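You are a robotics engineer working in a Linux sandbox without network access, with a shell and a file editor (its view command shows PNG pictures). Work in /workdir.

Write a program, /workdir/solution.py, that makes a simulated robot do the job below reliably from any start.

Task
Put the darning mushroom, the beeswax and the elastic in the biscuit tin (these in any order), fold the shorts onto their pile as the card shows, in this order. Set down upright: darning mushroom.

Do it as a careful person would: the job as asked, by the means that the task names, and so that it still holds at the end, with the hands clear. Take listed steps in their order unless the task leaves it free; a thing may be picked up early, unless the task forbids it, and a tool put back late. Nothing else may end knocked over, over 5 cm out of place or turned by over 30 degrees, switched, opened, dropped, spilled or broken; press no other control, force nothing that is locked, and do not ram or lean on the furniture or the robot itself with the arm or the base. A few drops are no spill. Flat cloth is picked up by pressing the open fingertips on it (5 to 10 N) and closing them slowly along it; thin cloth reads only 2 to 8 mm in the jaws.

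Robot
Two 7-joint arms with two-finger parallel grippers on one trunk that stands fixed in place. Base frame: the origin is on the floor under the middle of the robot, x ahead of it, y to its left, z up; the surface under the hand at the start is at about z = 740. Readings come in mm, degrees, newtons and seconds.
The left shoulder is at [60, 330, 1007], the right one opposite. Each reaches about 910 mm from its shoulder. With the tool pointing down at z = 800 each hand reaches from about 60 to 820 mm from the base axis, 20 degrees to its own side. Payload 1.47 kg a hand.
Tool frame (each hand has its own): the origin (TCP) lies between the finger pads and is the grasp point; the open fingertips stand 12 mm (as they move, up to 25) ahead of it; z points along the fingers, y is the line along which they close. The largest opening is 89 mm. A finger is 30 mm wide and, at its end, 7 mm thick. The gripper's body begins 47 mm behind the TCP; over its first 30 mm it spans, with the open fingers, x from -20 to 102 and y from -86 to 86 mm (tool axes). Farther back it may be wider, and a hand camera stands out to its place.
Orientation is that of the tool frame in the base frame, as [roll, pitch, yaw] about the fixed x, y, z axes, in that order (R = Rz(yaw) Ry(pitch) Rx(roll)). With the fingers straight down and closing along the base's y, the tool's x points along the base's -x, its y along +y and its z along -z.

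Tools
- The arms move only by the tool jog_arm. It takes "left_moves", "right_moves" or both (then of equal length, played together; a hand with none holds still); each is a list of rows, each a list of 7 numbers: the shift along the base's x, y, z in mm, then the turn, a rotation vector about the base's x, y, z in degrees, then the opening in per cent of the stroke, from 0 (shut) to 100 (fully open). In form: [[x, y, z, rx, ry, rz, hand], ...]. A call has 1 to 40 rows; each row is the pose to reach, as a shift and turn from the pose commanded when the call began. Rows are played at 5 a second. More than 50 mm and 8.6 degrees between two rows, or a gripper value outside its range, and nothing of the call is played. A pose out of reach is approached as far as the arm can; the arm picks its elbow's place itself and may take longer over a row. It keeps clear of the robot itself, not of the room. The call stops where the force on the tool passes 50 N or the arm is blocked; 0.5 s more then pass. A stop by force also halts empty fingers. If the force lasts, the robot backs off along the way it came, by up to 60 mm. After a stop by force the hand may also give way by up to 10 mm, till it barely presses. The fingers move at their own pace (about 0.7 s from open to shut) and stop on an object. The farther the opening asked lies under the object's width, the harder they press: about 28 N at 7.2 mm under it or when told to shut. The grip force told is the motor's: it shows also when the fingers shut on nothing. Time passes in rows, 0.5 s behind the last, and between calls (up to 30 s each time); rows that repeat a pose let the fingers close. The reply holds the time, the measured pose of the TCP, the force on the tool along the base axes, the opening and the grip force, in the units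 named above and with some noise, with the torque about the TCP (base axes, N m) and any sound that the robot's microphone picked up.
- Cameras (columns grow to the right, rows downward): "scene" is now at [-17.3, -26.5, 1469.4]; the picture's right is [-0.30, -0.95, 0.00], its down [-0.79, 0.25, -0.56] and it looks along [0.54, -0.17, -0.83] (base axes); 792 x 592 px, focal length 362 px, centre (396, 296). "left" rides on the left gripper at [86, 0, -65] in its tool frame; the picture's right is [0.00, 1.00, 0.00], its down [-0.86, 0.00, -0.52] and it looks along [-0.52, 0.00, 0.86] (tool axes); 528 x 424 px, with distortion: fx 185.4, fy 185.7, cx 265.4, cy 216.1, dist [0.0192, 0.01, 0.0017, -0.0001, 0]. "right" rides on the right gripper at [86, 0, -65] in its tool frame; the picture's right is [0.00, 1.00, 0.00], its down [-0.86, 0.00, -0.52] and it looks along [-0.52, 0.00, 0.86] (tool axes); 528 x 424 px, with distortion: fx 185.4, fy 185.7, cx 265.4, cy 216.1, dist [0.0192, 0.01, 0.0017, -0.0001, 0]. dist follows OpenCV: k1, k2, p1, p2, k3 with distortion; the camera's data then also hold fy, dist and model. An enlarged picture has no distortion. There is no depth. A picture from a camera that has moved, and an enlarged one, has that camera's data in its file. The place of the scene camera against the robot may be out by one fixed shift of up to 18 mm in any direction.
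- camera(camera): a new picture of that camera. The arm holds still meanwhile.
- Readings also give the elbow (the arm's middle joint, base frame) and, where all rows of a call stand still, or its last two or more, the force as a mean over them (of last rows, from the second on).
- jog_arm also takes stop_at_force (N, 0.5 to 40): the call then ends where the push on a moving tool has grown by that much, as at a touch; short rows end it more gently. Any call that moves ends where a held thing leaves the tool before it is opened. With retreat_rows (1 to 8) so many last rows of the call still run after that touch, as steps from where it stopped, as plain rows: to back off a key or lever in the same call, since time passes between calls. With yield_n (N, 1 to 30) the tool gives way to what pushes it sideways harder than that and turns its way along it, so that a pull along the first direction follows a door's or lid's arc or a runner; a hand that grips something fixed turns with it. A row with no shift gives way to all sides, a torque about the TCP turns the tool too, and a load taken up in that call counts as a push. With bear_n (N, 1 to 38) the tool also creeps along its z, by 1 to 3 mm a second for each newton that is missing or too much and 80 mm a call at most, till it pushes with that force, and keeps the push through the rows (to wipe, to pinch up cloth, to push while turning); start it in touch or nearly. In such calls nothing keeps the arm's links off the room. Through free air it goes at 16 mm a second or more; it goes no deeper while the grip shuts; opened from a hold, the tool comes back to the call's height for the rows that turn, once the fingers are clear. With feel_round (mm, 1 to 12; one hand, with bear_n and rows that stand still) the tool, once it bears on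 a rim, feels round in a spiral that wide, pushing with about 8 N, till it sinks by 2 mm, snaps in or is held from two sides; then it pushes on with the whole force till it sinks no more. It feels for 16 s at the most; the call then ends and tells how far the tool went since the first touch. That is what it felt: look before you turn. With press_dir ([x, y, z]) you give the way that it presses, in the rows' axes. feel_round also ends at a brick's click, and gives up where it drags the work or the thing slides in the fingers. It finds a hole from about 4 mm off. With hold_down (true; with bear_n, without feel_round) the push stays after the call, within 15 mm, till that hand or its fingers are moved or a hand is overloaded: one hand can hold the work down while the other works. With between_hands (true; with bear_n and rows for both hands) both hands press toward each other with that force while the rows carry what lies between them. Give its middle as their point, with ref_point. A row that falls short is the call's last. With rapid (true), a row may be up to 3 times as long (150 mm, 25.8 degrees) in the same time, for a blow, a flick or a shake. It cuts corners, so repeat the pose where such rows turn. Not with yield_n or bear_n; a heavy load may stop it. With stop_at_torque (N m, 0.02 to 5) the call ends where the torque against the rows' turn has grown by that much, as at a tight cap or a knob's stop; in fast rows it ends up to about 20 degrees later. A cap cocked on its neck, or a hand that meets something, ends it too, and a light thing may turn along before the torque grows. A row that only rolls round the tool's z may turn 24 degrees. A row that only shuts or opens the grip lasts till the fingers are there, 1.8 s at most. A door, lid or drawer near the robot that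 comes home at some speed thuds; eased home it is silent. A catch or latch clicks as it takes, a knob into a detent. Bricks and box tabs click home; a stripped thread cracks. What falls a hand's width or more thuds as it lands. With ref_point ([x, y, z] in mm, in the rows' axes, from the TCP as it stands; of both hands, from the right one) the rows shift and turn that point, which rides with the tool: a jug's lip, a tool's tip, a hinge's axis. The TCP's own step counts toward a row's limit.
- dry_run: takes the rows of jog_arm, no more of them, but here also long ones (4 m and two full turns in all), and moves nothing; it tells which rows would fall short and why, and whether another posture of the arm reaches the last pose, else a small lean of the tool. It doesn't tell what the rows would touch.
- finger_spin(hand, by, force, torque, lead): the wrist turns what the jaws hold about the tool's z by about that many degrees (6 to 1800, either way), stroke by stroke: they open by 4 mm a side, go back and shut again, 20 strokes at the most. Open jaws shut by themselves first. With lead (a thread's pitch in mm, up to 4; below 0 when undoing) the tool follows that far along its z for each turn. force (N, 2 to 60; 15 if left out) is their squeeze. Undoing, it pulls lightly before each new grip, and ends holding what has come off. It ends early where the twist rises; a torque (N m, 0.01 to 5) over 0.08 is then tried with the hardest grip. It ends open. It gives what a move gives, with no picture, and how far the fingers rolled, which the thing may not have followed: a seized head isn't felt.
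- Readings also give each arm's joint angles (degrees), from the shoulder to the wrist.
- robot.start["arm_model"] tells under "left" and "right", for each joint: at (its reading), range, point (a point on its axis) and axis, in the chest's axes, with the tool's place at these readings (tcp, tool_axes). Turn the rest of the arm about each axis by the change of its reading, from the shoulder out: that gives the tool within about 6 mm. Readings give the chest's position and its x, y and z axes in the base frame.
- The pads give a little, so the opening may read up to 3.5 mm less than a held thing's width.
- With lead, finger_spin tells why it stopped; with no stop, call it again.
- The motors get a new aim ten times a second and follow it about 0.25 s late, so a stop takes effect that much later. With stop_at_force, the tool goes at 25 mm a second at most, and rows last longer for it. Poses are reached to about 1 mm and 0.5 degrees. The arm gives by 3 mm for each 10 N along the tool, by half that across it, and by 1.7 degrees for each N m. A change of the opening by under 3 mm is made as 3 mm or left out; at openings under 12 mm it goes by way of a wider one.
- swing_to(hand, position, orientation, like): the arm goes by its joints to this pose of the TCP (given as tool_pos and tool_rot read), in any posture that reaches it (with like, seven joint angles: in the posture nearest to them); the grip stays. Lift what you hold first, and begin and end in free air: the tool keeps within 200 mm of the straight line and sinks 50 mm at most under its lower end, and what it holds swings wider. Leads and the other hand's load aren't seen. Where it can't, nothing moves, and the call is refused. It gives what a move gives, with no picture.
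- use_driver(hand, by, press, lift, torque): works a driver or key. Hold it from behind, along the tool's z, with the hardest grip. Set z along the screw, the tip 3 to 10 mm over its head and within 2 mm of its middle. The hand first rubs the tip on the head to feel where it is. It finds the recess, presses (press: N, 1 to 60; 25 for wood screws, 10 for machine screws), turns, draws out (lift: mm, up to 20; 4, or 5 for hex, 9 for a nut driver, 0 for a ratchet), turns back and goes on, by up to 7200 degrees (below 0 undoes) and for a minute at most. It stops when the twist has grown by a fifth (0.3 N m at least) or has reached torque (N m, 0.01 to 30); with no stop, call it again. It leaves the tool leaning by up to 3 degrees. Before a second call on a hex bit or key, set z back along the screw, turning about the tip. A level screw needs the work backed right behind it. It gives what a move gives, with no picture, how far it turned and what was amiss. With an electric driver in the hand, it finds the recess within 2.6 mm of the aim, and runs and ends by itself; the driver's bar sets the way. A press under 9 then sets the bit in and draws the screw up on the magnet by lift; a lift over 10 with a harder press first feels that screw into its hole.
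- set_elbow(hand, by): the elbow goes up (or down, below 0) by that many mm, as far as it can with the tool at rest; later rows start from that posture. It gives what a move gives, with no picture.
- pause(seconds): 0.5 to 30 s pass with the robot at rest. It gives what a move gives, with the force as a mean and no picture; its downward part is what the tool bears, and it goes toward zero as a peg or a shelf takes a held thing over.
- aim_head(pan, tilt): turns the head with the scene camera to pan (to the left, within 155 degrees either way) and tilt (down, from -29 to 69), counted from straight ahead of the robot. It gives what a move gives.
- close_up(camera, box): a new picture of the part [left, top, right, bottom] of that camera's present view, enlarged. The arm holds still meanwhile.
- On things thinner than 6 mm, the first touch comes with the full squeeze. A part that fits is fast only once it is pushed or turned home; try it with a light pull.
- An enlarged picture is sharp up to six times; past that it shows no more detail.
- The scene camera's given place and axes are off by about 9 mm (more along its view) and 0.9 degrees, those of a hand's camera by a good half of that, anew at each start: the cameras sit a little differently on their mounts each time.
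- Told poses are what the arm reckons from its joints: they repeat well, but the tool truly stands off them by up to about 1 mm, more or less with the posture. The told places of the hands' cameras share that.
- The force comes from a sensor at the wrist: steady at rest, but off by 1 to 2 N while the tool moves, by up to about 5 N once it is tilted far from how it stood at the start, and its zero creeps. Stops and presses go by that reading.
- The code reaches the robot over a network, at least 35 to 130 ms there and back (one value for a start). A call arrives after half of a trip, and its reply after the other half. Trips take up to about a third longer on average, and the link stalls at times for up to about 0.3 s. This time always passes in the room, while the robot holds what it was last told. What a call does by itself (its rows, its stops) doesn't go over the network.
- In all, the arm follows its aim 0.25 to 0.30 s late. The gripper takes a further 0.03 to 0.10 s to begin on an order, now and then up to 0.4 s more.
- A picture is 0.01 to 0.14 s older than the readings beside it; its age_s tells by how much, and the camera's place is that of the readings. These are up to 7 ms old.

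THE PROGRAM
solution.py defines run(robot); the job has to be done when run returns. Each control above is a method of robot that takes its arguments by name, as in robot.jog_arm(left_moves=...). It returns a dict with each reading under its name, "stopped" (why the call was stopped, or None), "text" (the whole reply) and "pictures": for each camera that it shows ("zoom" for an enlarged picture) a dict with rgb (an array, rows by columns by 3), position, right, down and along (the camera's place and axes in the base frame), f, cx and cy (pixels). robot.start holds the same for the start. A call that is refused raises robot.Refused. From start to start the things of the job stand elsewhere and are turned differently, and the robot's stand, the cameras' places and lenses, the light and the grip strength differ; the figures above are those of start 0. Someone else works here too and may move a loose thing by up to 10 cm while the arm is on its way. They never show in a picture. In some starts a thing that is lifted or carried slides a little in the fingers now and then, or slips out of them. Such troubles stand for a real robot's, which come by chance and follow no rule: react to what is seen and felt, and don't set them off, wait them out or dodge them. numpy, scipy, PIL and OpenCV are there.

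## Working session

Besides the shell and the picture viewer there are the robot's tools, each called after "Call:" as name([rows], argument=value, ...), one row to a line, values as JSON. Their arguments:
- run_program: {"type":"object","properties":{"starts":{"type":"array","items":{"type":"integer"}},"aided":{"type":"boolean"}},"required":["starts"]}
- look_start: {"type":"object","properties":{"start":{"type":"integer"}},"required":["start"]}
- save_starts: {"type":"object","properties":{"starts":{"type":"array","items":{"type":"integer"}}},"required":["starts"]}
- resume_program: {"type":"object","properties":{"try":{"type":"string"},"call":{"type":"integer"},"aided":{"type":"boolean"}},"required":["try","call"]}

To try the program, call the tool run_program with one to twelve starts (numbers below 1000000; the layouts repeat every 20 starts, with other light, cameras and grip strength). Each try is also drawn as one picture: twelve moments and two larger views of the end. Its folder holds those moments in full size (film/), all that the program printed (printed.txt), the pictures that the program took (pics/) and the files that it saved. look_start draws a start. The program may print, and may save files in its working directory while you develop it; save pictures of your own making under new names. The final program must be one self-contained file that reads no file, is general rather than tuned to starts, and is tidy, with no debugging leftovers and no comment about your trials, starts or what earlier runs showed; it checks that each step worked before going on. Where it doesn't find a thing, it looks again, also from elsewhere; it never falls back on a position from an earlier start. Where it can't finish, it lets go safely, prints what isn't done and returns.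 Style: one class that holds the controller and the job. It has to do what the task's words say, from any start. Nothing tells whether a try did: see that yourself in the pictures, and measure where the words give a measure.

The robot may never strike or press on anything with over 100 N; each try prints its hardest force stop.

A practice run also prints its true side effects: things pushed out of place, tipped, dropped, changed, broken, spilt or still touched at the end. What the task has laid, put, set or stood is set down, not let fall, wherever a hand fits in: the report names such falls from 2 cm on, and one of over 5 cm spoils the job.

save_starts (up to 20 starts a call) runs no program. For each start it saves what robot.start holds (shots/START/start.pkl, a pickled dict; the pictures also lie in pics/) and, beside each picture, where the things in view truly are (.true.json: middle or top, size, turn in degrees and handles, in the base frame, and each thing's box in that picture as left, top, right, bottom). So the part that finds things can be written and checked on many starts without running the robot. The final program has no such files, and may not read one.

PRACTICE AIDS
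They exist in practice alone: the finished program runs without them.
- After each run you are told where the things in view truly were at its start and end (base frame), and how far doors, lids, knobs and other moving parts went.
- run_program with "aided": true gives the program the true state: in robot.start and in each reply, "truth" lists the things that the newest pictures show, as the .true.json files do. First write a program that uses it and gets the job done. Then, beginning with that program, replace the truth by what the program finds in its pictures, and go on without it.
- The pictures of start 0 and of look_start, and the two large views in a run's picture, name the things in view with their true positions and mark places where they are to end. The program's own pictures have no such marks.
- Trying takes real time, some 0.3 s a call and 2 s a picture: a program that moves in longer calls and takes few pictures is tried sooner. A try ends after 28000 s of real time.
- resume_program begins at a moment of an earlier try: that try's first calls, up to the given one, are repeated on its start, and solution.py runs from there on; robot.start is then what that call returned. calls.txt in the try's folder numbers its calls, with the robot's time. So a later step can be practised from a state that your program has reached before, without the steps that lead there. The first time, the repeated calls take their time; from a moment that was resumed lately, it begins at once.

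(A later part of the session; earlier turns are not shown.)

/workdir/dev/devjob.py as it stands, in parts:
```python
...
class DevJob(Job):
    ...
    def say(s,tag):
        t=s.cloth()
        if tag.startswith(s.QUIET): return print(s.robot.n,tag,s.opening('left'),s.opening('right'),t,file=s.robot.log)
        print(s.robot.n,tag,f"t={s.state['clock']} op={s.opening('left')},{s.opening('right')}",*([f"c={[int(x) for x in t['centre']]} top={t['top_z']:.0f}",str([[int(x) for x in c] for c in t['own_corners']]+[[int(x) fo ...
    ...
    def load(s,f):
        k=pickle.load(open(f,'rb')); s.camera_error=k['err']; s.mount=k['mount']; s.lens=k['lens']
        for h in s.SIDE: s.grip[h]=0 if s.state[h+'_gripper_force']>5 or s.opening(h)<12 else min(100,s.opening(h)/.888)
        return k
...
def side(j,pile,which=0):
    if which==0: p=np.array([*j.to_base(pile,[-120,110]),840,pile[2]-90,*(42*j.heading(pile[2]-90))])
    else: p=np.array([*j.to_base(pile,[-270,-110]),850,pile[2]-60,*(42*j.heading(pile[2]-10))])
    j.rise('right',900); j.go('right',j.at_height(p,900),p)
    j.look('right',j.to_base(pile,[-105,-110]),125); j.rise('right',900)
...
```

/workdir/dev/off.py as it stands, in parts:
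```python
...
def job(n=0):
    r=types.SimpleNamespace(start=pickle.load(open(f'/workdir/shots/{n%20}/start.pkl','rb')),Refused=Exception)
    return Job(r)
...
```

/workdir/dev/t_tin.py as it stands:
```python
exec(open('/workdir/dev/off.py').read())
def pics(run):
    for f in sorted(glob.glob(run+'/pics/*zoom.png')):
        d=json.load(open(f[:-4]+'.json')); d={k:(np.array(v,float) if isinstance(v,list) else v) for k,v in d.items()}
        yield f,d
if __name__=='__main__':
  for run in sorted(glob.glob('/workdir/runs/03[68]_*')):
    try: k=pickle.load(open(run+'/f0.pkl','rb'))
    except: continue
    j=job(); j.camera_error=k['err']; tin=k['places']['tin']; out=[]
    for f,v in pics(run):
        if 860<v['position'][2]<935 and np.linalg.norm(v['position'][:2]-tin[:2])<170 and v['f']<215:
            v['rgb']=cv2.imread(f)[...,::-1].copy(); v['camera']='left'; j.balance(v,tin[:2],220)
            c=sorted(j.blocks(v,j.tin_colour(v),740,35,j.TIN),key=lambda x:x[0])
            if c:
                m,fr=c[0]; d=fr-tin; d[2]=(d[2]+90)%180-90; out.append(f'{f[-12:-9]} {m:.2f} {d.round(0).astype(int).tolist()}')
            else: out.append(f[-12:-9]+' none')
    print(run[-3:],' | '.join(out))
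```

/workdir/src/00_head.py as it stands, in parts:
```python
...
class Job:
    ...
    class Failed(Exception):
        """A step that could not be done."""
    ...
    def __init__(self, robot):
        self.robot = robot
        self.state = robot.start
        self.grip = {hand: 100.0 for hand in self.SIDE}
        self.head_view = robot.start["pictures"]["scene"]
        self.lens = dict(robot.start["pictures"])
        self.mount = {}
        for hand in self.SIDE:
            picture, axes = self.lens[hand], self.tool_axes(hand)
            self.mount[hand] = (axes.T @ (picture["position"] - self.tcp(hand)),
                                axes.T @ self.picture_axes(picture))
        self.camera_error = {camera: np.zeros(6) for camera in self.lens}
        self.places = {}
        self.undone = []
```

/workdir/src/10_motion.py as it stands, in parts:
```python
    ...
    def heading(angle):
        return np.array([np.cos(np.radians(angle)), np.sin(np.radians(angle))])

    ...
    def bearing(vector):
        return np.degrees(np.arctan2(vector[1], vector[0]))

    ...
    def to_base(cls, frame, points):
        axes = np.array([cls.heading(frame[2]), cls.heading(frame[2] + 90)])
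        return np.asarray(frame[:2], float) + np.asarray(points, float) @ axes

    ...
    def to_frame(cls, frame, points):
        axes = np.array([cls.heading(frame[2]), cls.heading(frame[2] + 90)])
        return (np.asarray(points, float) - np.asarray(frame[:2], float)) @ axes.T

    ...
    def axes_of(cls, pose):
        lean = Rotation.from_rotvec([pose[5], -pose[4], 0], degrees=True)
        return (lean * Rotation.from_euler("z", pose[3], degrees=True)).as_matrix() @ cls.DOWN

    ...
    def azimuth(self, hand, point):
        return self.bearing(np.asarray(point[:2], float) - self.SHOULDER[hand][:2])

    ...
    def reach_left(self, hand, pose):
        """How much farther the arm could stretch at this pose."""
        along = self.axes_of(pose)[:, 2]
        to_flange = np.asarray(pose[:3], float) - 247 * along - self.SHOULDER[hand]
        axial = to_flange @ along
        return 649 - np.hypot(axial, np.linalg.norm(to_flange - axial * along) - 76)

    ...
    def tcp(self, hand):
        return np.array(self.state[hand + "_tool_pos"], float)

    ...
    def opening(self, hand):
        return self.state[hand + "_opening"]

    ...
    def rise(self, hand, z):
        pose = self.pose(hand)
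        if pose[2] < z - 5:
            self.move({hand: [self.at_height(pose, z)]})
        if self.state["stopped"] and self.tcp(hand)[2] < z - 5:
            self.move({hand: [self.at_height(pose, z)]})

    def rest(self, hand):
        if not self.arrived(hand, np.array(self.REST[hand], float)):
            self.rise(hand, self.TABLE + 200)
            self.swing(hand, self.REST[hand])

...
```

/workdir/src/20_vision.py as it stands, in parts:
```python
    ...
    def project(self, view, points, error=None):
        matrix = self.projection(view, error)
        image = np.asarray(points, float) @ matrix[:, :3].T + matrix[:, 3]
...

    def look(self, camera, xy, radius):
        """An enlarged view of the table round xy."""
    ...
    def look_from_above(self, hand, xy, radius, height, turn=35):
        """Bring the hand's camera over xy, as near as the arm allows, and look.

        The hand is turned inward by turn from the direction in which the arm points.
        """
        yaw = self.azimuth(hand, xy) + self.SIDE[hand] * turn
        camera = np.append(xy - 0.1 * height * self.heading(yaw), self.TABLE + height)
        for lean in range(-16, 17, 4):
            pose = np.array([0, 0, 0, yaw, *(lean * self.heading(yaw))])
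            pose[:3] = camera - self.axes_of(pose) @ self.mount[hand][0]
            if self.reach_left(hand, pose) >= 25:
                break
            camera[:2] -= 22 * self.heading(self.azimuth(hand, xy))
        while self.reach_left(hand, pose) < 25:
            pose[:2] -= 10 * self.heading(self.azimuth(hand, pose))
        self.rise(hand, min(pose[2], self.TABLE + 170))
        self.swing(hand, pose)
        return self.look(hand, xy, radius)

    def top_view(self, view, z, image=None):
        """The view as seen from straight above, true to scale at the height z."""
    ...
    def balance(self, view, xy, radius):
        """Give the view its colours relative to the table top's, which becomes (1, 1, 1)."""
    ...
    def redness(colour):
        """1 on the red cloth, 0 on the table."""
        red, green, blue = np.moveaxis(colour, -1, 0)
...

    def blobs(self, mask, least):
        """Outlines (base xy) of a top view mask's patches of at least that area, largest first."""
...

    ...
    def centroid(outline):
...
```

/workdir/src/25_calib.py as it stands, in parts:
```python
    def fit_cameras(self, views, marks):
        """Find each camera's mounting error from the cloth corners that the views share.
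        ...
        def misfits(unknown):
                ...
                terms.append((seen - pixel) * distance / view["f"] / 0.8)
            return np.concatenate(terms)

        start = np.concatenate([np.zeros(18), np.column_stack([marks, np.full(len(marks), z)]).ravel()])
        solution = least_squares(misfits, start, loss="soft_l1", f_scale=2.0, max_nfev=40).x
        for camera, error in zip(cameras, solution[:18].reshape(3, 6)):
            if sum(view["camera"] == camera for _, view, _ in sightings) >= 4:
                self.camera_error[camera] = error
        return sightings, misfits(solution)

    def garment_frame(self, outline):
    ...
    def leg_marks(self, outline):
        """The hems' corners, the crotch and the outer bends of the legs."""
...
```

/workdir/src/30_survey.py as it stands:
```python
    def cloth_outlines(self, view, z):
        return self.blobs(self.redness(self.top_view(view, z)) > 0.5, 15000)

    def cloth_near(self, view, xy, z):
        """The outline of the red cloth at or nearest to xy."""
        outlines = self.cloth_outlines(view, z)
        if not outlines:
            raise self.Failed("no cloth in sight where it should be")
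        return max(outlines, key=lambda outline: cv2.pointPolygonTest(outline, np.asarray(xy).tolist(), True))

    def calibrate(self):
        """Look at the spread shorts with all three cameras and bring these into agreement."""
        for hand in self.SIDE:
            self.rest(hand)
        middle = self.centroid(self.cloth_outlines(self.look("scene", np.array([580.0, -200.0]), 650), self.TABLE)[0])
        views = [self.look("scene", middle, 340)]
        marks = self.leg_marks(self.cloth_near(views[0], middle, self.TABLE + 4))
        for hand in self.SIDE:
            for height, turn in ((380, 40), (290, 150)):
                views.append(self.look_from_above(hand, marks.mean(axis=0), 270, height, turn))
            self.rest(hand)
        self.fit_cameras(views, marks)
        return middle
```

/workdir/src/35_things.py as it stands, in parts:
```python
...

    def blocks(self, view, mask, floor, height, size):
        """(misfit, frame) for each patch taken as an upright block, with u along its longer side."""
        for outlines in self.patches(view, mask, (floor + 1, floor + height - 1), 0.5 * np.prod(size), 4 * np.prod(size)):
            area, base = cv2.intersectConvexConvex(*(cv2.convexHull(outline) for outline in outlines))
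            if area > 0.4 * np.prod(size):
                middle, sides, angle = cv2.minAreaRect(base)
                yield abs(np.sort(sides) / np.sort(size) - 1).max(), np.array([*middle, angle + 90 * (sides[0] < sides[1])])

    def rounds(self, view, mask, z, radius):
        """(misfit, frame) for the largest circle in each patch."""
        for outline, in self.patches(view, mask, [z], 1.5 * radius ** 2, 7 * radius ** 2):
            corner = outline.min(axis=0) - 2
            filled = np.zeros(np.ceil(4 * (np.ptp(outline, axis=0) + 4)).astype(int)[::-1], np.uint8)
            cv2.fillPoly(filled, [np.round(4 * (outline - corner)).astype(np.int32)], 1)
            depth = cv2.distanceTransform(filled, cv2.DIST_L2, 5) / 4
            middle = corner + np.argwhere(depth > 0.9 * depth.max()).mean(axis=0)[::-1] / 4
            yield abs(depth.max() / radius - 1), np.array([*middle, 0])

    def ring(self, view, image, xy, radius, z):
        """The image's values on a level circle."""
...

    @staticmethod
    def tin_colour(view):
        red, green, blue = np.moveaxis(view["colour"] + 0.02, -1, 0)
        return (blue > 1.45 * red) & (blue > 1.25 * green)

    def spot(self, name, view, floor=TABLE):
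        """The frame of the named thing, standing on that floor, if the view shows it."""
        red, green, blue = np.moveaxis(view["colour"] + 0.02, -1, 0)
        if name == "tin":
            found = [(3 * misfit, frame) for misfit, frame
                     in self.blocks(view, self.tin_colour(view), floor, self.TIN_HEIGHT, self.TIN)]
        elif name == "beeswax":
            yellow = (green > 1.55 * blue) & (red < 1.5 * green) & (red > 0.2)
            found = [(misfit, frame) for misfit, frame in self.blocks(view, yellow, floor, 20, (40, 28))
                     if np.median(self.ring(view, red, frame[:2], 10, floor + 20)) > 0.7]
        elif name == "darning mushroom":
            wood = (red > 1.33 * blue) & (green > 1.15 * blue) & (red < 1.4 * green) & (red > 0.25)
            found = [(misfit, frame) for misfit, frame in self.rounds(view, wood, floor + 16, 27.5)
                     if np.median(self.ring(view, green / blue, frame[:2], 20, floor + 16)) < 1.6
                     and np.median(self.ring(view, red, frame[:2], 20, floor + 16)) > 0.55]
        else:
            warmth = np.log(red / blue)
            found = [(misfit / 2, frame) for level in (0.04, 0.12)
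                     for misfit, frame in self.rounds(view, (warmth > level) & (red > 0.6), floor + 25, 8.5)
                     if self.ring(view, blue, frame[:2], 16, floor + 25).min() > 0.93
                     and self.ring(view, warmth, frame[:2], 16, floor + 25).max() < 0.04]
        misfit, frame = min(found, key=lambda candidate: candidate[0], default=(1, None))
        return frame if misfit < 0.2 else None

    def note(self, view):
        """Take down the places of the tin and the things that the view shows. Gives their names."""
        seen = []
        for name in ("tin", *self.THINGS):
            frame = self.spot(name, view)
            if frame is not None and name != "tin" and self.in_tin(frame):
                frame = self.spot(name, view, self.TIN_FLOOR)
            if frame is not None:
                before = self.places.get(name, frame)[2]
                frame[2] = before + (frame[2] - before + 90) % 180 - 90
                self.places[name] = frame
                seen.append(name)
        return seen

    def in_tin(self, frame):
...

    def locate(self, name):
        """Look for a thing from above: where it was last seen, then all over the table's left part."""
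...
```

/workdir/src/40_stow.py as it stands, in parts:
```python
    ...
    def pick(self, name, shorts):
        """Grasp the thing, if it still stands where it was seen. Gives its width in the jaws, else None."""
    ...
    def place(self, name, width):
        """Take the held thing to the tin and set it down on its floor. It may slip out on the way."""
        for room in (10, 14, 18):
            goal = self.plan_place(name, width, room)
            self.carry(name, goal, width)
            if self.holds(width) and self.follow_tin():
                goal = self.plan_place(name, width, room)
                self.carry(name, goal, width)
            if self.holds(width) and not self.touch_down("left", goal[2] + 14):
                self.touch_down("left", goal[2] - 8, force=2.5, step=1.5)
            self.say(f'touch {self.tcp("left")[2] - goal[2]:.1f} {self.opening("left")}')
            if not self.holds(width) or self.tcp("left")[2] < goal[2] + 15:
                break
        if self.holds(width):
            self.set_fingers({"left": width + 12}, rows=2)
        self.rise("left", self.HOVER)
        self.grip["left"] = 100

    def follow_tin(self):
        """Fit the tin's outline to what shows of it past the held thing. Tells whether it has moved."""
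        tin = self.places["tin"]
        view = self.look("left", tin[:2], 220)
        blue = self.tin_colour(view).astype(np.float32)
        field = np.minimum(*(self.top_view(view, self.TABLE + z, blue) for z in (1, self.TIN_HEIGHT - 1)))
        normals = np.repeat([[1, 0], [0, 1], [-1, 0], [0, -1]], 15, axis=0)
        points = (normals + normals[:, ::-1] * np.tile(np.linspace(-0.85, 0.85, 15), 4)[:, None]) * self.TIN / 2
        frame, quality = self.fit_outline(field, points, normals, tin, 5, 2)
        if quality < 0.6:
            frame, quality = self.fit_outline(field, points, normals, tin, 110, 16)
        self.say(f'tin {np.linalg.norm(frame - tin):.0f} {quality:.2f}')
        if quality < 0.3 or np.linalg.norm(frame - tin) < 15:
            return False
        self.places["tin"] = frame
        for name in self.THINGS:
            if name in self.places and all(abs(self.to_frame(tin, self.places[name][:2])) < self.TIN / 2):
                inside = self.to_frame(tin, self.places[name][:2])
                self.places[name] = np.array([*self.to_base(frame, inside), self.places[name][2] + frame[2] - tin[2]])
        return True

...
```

```bash
cd /workdir && cp -r src dev/src_v1 && rm src/x_survey.py && python3 - <<'EOF'
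import re
def sub(f,a,b,n=1):
    s=open(f).read(); assert s.count(a)>=1,(f,a); open(f,'w').write(s.replace(a,b,n))
# head
sub('src/00_head.py','''        self.head_view = robot.start["pictures"]["scene"]\n''','')
sub('src/00_head.py','''        self.places = {}\n''','''        self.places = {}\n        self.in_view = []\n''')
# vision
s=open('src/20_vision.py').read()
a=s.index('        yaw = self.azimuth(hand, xy) + self.SIDE[hand] * turn'); b=s.index('        self.rise(hand, min(pose[2]')
s=s[:a]+'''        outward = self.heading(self.azimuth(hand, xy))
        yaw = self.bearing(outward) + self.SIDE[hand] * turn
        for short in range(0, 600, 10):
            pose = np.array([0, 0, 0, yaw, *(min(short / 5, 32) * outward - 16 * self.heading(yaw))])
            camera = np.append(xy - 0.1 * height * self.heading(yaw) - short * outward, self.TABLE + height)
            pose[:3] = camera - self.axes_of(pose) @ self.mount[hand][0]
            if self.reach_left(hand, pose) >= 25:
                break
'''+s[b:]
open('src/20_vision.py','w').write(s)
sub('src/25_calib.py','''        return sightings, misfits(solution)\n''','')
s=open('src/25_calib.py').read()
a=s.index('    def cloth_outlines')
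s=s[:a]+'''    def cloth_outlines(self, view, z):
        """The outlines of the pieces of red cloth that lie wholly in the view, largest first."""
        size = np.array(view["rgb"].shape[1::-1])
        return [outline for outline in self.blobs(self.redness(self.top_view(view, z)) > 0.5, 15000)
                if (abs(self.project(view, np.insert(outline, 2, z, axis=1)) - size / 2) < size / 2 - 3).all()]

    def cloth_near(self, view, xy, z):
        """The outline of the red cloth at xy or near it, else None."""
        near = [(cv2.pointPolygonTest(outline, np.asarray(xy).tolist(), True), outline)
                for outline in self.cloth_outlines(view, z)]
        inside, outline = max(near, key=lambda pair: pair[0], default=(-np.inf, None))
        return outline if inside > -100 else None

    def cloth_from_above(self, xy, z, radius, height, turn):
        """The right hand's view of the cloth at xy, and the cloth's outline."""
        for wider, other_turn in ((0, turn), (70, 45), (140, 120)):
            view = self.look_from_above("right", xy, radius + wider, height + wider / 2, other_turn)
            outline = self.cloth_near(view, xy, z)
            if outline is not None:
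                return view, outline
        raise self.Failed(f"no cloth is to be seen near {np.round(xy)}")
'''
open('src/25_calib.py','w').write(s)
open('src/30_survey.py','w').write('''
    def find_shorts(self):
        """The head's view of the spread shorts, and their outline. The hands get out of the way first."""
        for hand in self.SIDE:
            self.rest(hand)
        for pan in (None, -10, -40, 20):
            if pan is not None:
                self.state = self.robot.aim_head(pan=pan, tilt=55)
                self.lens["scene"] = self.robot.camera(camera="scene")["pictures"]["scene"]
            outlines = self.cloth_outlines(self.look("scene", np.array([580.0, -200.0]), 650), self.TABLE)
            if outlines and cv2.contourArea(outlines[0]) > 90000:
                middle = self.centroid(outlines[0])
                view = self.look("scene", middle, 360)
                outline = self.cloth_near(view, middle, self.TABLE + 4)
                if outline is not None:
                    return view, outline
        raise self.Failed("no spread-out shorts are to be seen")

    def calibrate(self):
        """Look at the spread shorts with all three cameras and bring these into agreement."""
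        view, outline = self.find_shorts()
        views, marks = [view], self.leg_marks(outline)
        for hand in self.SIDE:
            for height, turn in ((380, 40), (290, 150)):
                views.append(self.look_from_above(hand, marks.mean(axis=0), 270, height, turn))
            self.rest(hand)
        self.fit_cameras(views, marks)
''')
# things
s=open('src/35_things.py').read()
a=s.index('    def blocks'); b=s.index('    def rounds')
s=s[:a]+'''    @staticmethod
    def block(outlines, size):
        """The misfit and frame of an upright block, from its outline as laid on its base and on its top."""
        area, base = cv2.intersectConvexConvex(*(cv2.convexHull(outline) for outline in outlines))
        if area < 0.4 * np.prod(size):
            return np.inf, None
        middle, sides, angle = cv2.minAreaRect(base)
        return abs(np.sort(sides) / np.sort(size) - 1).max(), np.array([*middle, angle + 90 * (sides[0] < sides[1])])

    def blocks(self, view, mask, floor, height, size):
        """(misfit, frame) for each patch that may be an upright block, with u along its longer side."""
        patches = self.patches(view, mask, (floor + 1, floor + height - 1), 0.5 * np.prod(size), 4 * np.prod(size))
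        return [fit for fit in (self.block(outlines, size) for outlines in patches) if fit[0] < 0.2]

'''+s[b:]
s=s.replace('''                     if self.ring(view, blue, frame[:2], 16, floor + 25).min() > 0.93
''','''                     if np.median(self.ring(view, blue, frame[:2], 16, floor + 25)) > 0.88
''')
s=s.replace('''        seen = []
''','''        self.in_view = []
''').replace('''                seen.append(name)
        return seen''','''                self.in_view.append(name)
        return self.in_view''')
open('src/35_things.py','w').write(s)
s=open('src/40_stow.py').read()
s=s.replace('''            self.say(f'touch {self.tcp("left")[2] - goal[2]:.1f} {self.opening("left")}')\n''','')
s=s.replace('goal[2] - 8, force=2.5','goal[2] - 14, force=2.5')
a=s.index('    def follow_tin')
s=s[:a]+'''    def tin_past_hand(self, camera):
        """The misfit and frame of the tin, from the pieces of it that show past the hand."""
        xy = self.places["tin"][:2]
        view = self.look(camera, xy, 230)
        heights = (self.TABLE + 1, self.TABLE + self.TIN_HEIGHT - 1)
        pieces = [outlines for outlines in self.patches(view, self.tin_colour(view), heights, 40, 1e5)
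                  if np.linalg.norm(outlines[1] - xy, axis=1).max() < 240]
        return self.block([np.vstack(level) for level in zip(*pieces)], self.TIN) if pieces else (np.inf, None)

    def follow_tin(self):
        """Tell whether the tin has been moved. If so, take down its new place and those of the things in it."""
        tin = self.places["tin"]
        misfit, frame = self.tin_past_hand("left")
        if misfit > 0.1:
            misfit, frame = self.tin_past_hand("scene")
        if misfit > 0.1:
            return False
        frame[2] = tin[2] + (frame[2] - tin[2] + 90) % 180 - 90
        if np.linalg.norm(frame - tin) < 10:
            return False
        for name in self.THINGS:
            if name in self.places and self.in_tin(self.places[name]):
                inside = self.to_frame(tin, self.places[name][:2])
                self.places[name] = np.array([*self.to_base(frame, inside), self.places[name][2] + frame[2] - tin[2]])
        self.places["tin"] = frame
        return True

    def stow(self, name, shorts):
        """Put a thing in the tin, and see that it stands there."""
        if name in self.in_view and self.in_tin(self.places[name]):
            return
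        for _ in range(7):
            self.locate(name)
            if self.in_tin(self.places[name]):
                return
            width = self.pick(name, shorts)
            if width:
                self.place(name, width)
                self.places[name] = self.pose("left")[[0, 1, 3]]
        raise self.Failed(f"the {name} did not get into the tin")
'''
open('src/40_stow.py','w').write(s)
EOF
cat > dev/t_tin2.py <<'EOF'
exec(open('/workdir/dev/t_tin.py').read().split("if __name__")[0])
for run in sorted(glob.glob('/workdir/runs/03[68]_*')):
    try: k=pickle.load(open(run+'/f0.pkl','rb'))
    except: continue
    j=job(); j.camera_error=k['err']; tin=k['places']['tin']; out=[]; j.places={'tin':tin}
    for f,v in pics(run):
        if 860<v['position'][2]<935 and np.linalg.norm(v['position'][:2]-tin[:2])<170 and v['f']<215:
            v['rgb']=cv2.imread(f)[...,::-1].copy(); v['camera']='left'; j.balance(v,tin[:2],230); j.look=lambda *a:v
            m,fr=j.tin_past_hand('left')
            if fr is not None:
                d=fr-tin; d[2]=(d[2]+90)%180-90; out.append(f'{m:.2f} {d.round(0).astype(int).tolist()}')
            else: out.append(f[-12:-9]+' none')
    print(run[-3:],' | '.join(out))
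EOF
python3 dev/t_tin2.py
```

```text
Traceback (most recent call last):
  File "<stdin>", line 22, in <module>
ValueError: substring not found
Traceback (most recent call last):
  File "/workdir/dev/t_tin2.py", line 9, in <module>
    m,fr=j.tin_past_hand('left')
         ^^^^^^^^^^^^^^^
AttributeError: 'Job' object has no attribute 'tin_past_hand'
```

```bash
cd /workdir && python3 - <<'EOF'
open('src/30_survey.py','w').write('''
    def cloth_outlines(self, view, z):
        """The outlines of the pieces of red cloth that lie wholly in the view, largest first."""
        size = np.array(view["rgb"].shape[1::-1])
        return [outline for outline in self.blobs(self.redness(self.top_view(view, z)) > 0.5, 15000)
                if (abs(self.project(view, np.insert(outline, 2, z, axis=1)) - size / 2) < size / 2 - 3).all()]

    def cloth_near(self, view, xy, z):
        """The outline of the red cloth at xy or near it, else None."""
        near = [(cv2.pointPolygonTest(outline, np.asarray(xy).tolist(), True), outline)
                for outline in self.cloth_outlines(view, z)]
        inside, outline = max(near, key=lambda pair: pair[0], default=(-np.inf, None))
        return outline if inside > -100 else None

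    def cloth_from_above(self, xy, z, radius, height, turn):
        """The right hand's view of the cloth at xy, and the cloth's outline."""
        for wider, other_turn in ((0, turn), (70, 45), (140, 120)):
            view = self.look_from_above("right", xy, radius + wider, height + wider / 2, other_turn)
            outline = self.cloth_near(view, xy, z)
            if outline is not None:
                return view, outline
        raise self.Failed(f"no cloth is to be seen near {np.round(xy)}")

    def find_shorts(self):
        """The head's view of the spread shorts, and their outline. The hands get out of the way first."""
        for hand in self.SIDE:
            self.rest(hand)
        for pan in (None, -10, -40, 20):
            if pan is not None:
                self.state = self.robot.aim_head(pan=pan, tilt=55)
                self.lens["scene"] = self.robot.camera(camera="scene")["pictures"]["scene"]
            outlines = self.cloth_outlines(self.look("scene", np.array([580.0, -200.0]), 650), self.TABLE)
            if outlines and cv2.contourArea(outlines[0]) > 90000:
                middle = self.centroid(outlines[0])
                view = self.look("scene", middle, 360)
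                outline = self.cloth_near(view, middle, self.TABLE + 4)
                if outline is not None:
                    return view, outline
        raise self.Failed("no spread-out shorts are to be seen")

    def calibrate(self):
        """Look at the spread shorts with all three cameras and bring these into agreement."""
        view, outline = self.find_shorts()
        views, marks = [view], self.leg_marks(outline)
        for hand in self.SIDE:
            for height, turn in ((380, 40), (290, 150)):
                views.append(self.look_from_above(hand, marks.mean(axis=0), 270, height, turn))
            self.rest(hand)
        self.fit_cameras(views, marks)
        return self.cloth_near(view, marks.mean(axis=0), self.TABLE + 4)
''')
# things
s=open('src/35_things.py').read()
a=s.index('    def blocks'); b=s.index('    def rounds')
s=s[:a]+'''    @staticmethod
    def block(outlines, size):
        """The misfit and frame of an upright block, from its outline as laid on its base and on its top."""
        area, base = cv2.intersectConvexConvex(*(cv2.convexHull(outline) for outline in outlines))
        if area < 0.4 * np.prod(size):
            return np.inf, None
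        middle, sides, angle = cv2.minAreaRect(base)
        return abs(np.sort(sides) / np.sort(size) - 1).max(), np.array([*middle, angle + 90 * (sides[0] < sides[1])])

    def blocks(self, view, mask, floor, height, size):
        """(misfit, frame) for each patch that may be an upright block, with u along its longer side."""
        patches = self.patches(view, mask, (floor + 1, floor + height - 1), 0.5 * np.prod(size), 4 * np.prod(size))
        return [fit for fit in (self.block(outlines, size) for outlines in patches) if fit[0] < 0.2]

'''+s[b:]
s=s.replace('''                     if self.ring(view, blue, frame[:2], 16, floor + 25).min() > 0.93
''','''                     if np.median(self.ring(view, blue, frame[:2], 16, floor + 25)) > 0.88
''')
s=s.replace('''        seen = []
''','''        self.in_view = []
''').replace('''                seen.append(name)
        return seen''','''                self.in_view.append(name)
        return self.in_view''')
open('src/35_things.py','w').write(s)
s=open('src/40_stow.py').read()
s=s.replace('''            self.say(f'touch {self.tcp("left")[2] - goal[2]:.1f} {self.opening("left")}')\n''','')
s=s.replace('goal[2] - 8, force=2.5','goal[2] - 14, force=2.5')
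a=s.index('    def follow_tin')
s=s[:a]+'''    def tin_past_hand(self, camera):
        """The misfit and frame of the tin, from the pieces of it that show past the hand."""
        xy = self.places["tin"][:2]
        view = self.look(camera, xy, 230)
        heights = (self.TABLE + 1, self.TABLE + self.TIN_HEIGHT - 1)
        pieces = [outlines for outlines in self.patches(view, self.tin_colour(view), heights, 40, 1e5)
                  if np.linalg.norm(outlines[1] - xy, axis=1).max() < 240]
        return self.block([np.vstack(level) for level in zip(*pieces)], self.TIN) if pieces else (np.inf, None)

    def follow_tin(self):
        """Tell whether the tin has been moved. If so, take down its new place and those of the things in it."""
        tin = self.places["tin"]
        misfit, frame = self.tin_past_hand("left")
        if misfit > 0.1:
            misfit, frame = self.tin_past_hand("scene")
        if misfit > 0.1:
            return False
        frame[2] = tin[2] + (frame[2] - tin[2] + 90) % 180 - 90
        if np.linalg.norm(frame - tin) < 10:
            return False
        for name in self.THINGS:
            if name in self.places and self.in_tin(self.places[name]):
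                inside = self.to_frame(tin, self.places[name][:2])
                self.places[name] = np.array([*self.to_base(frame, inside), self.places[name][2] + frame[2] - tin[2]])
        self.places["tin"] = frame
        return True

    def stow(self, name, shorts):
        """Put a thing in the tin, and see that it stands there."""
        if name in self.in_view and self.in_tin(self.places[name]):
            return
        for _ in range(7):
            self.locate(name)
            if self.in_tin(self.places[name]):
                return
            width = self.pick(name, shorts)
            if width:
                self.place(name, width)
                self.places[name] = self.pose("left")[[0, 1, 3]]
        raise self.Failed(f"the {name} did not get into the tin")
'''
open('src/40_stow.py','w').write(s)
EOF
tail -5 src/25_calib.py; grep -n "return sight" src/*; grep -n "short" src/20_vision.py; python3 dev/t_tin2.py
```

```text
            marks += [np.argmax(v - u), np.argmin(np.where(v > 0, u + v, np.inf)),
                      np.argmax(np.where(u < 0.45 * u.max(), v + 0.4 * u, -np.inf))]
        marks.append(np.argmax(np.where((abs(v) < 30) & (u < 0.7 * u.max()), u, -np.inf)))
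        return outline[marks].astype(float)

45:        for short in range(0, 600, 10):
46:            pose = np.array([0, 0, 0, yaw, *(min(short / 5, 32) * outward - 16 * self.heading(yaw))])
47:            camera = np.append(xy - 0.1 * height * self.heading(yaw) - short * outward, self.TABLE + height)
300 0.05 [0, 2, 0] | 0.01 [1, 0, 0] | 0.01 [4, 0, 0]
301 0.09 [2, 2, 0] | 0.12 [-5, -4, 0] | 0.07 [0, -3, 0]
302 0.02 [-1, 5, 0] | 0.02 [-7, 2, 0] | 0.02 [-4, 2, 0]
303 0.06 [0, -1, 0] | 0.06 [2, -1, 0] | 0.03 [3, -1, 0]
306 0.01 [1, 1, 0] | 0.03 [-1, 3, 0] | 0.05 [1, 2, 0]
308 0.03 [2, -3, 0] | 0.05 [0, 2, 0] | 0.02 [-1, 0, 0]
309 0.01 [0, -1, 0] | 0.01 [2, 0, 0] | 0.03 [1, 0, 0]
310 0.02 [-2, -1, 0] | 0.02 [3, 0, 0] | 0.02 [0, 1, 0]
312 0.01 [0, -1, 0] | 0.04 [2, 2, 0] | 0.02 [-1, 0, 0]
314 0.01 [1, 0, 0] | 0.02 [1, 2, 0] | 0.03 [1, 2, 0]
317 0.02 [1, -2, 0] | 0.05 [-1, 2, 0] | 0.02 [-2, 1, 0]
318 0.00 [1, 0, 0] | 0.03 [1, 0, 0] | 0.00 [-1, 0, 0]
321 0.03 [2, 2, 0] | 0.06 [0, -1, 0] | 0.03 [0, -1, 0]
322 0.03 [-1, 3, 0] | 0.01 [-2, 0, 0] | 0.00 [1, 0, 0]
323 0.04 [0, 2, 0] | 0.06 [1, 0, 0] | 0.02 [0, 0, 0]
329 0.05 [3, 0, 0] | 0.06 [1, 4, 0] | 0.06 [2, 2, 0]
330 0.03 [1, 6, 0] | 0.03 [5, 0, 0] | 0.03 [2, 0, 0]
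337 0.03 [1, 7, 0] | 0.02 [-5, 1, 0] | 0.03 [-2, -1, 0]
341 0.00 [1, 3, 0] | 0.04 [1, 0, 0] | 0.01 [1, -1, 0]
342 0.04 [1, 3, 0] | 0.02 [-3, 2, 0] | 0.00 [-2, 2, 0]
343 0.08 [-2, -1, 0] | 0.09 [3, -3, 0] | 0.05 [2, -2, 0]
349 0.09 [2, -4, 0] | 0.07 [7, 1, 0] | 0.06 [6, 3, 0]
357 0.04 [1, 3, -1] | 0.03 [-3, 1, 0] | 0.01 [-2, 2, 0]
```

```bash
cd /workdir && python3 - <<'EOF'
import glob,re
out=[]
for r in sorted(glob.glob('runs/0[23]*')):
    try: t=open(r+'/printed.txt').read()+open(r+'/log.txt').read()
    except: continue
    def g(tag):
        m=re.search(tag+r' ([\d.]+);',t) or re.search(tag+r' t=[\d.]+ op=[\d.]+,([\d.]+)',t) or re.search(tag+r' [\d.]+ ([\d.]+) ',t)
        return m and float(m.group(1))
    a,b=g('pinch2'),g('hang0')
    m=re.search(r'\d+ laid [\d.]+ ([\d.]+)',t)
    if a: out.append(f"{r[5:8]}/{r.split('start')[1]}:{a}>{b}>{m and m.group(1)}")
print('  '.join(out))
EOF
```

```text
020/13:9.2>None>7.1  020/33:10.9>None>10.4  020/53:7.2>None>6.7  020/73:9.6>None>7.2  021/33:8.8>None>8.3  021/53:10.7>None>8.4  021/73:10.8>None>9.6  022/13:9.7>None>None  022/33:8.8>None>None  022/53:9.3>None>None  024/13:8.8>None>None  027/53:9.3>None>6.7  028/53:9.3>None>7.2  029/53:7.5>None>6.4  030/53:12.5>None>6.7  031/53:7.2>None>6.7  032/53:9.3>None>7.2  033/53:7.2>None>6.4  036/300:7.6>None>6.5  036/301:8.4>None>7.7  036/302:10.7>None>None  036/303:8.6>None>6.6  036/306:7.5>None>6.3  036/308:6.9>None>6.3  036/309:7.2>None>6.8  036/310:11.2>None>4.0  036/312:10.4>None>9.4  036/314:9.2>None>6.8  036/317:12.5>None>6.9  036/318:11.2>None>6.4  038/321:8.4>8.0>7.6  038/322:9.6>7.5>6.4  038/323:8.8>8.3>6.4  038/329:10.8>10.0>7.5  038/330:9.2>7.2>6.4  038/337:9.6>7.5>7.3  038/341:8.0>7.6>7.6  038/342:9.6>7.5>7.2  038/343:8.8>8.4>8.4  038/349:8.4>6.0>6.0  038/357:12.0>10.1>8.4
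```

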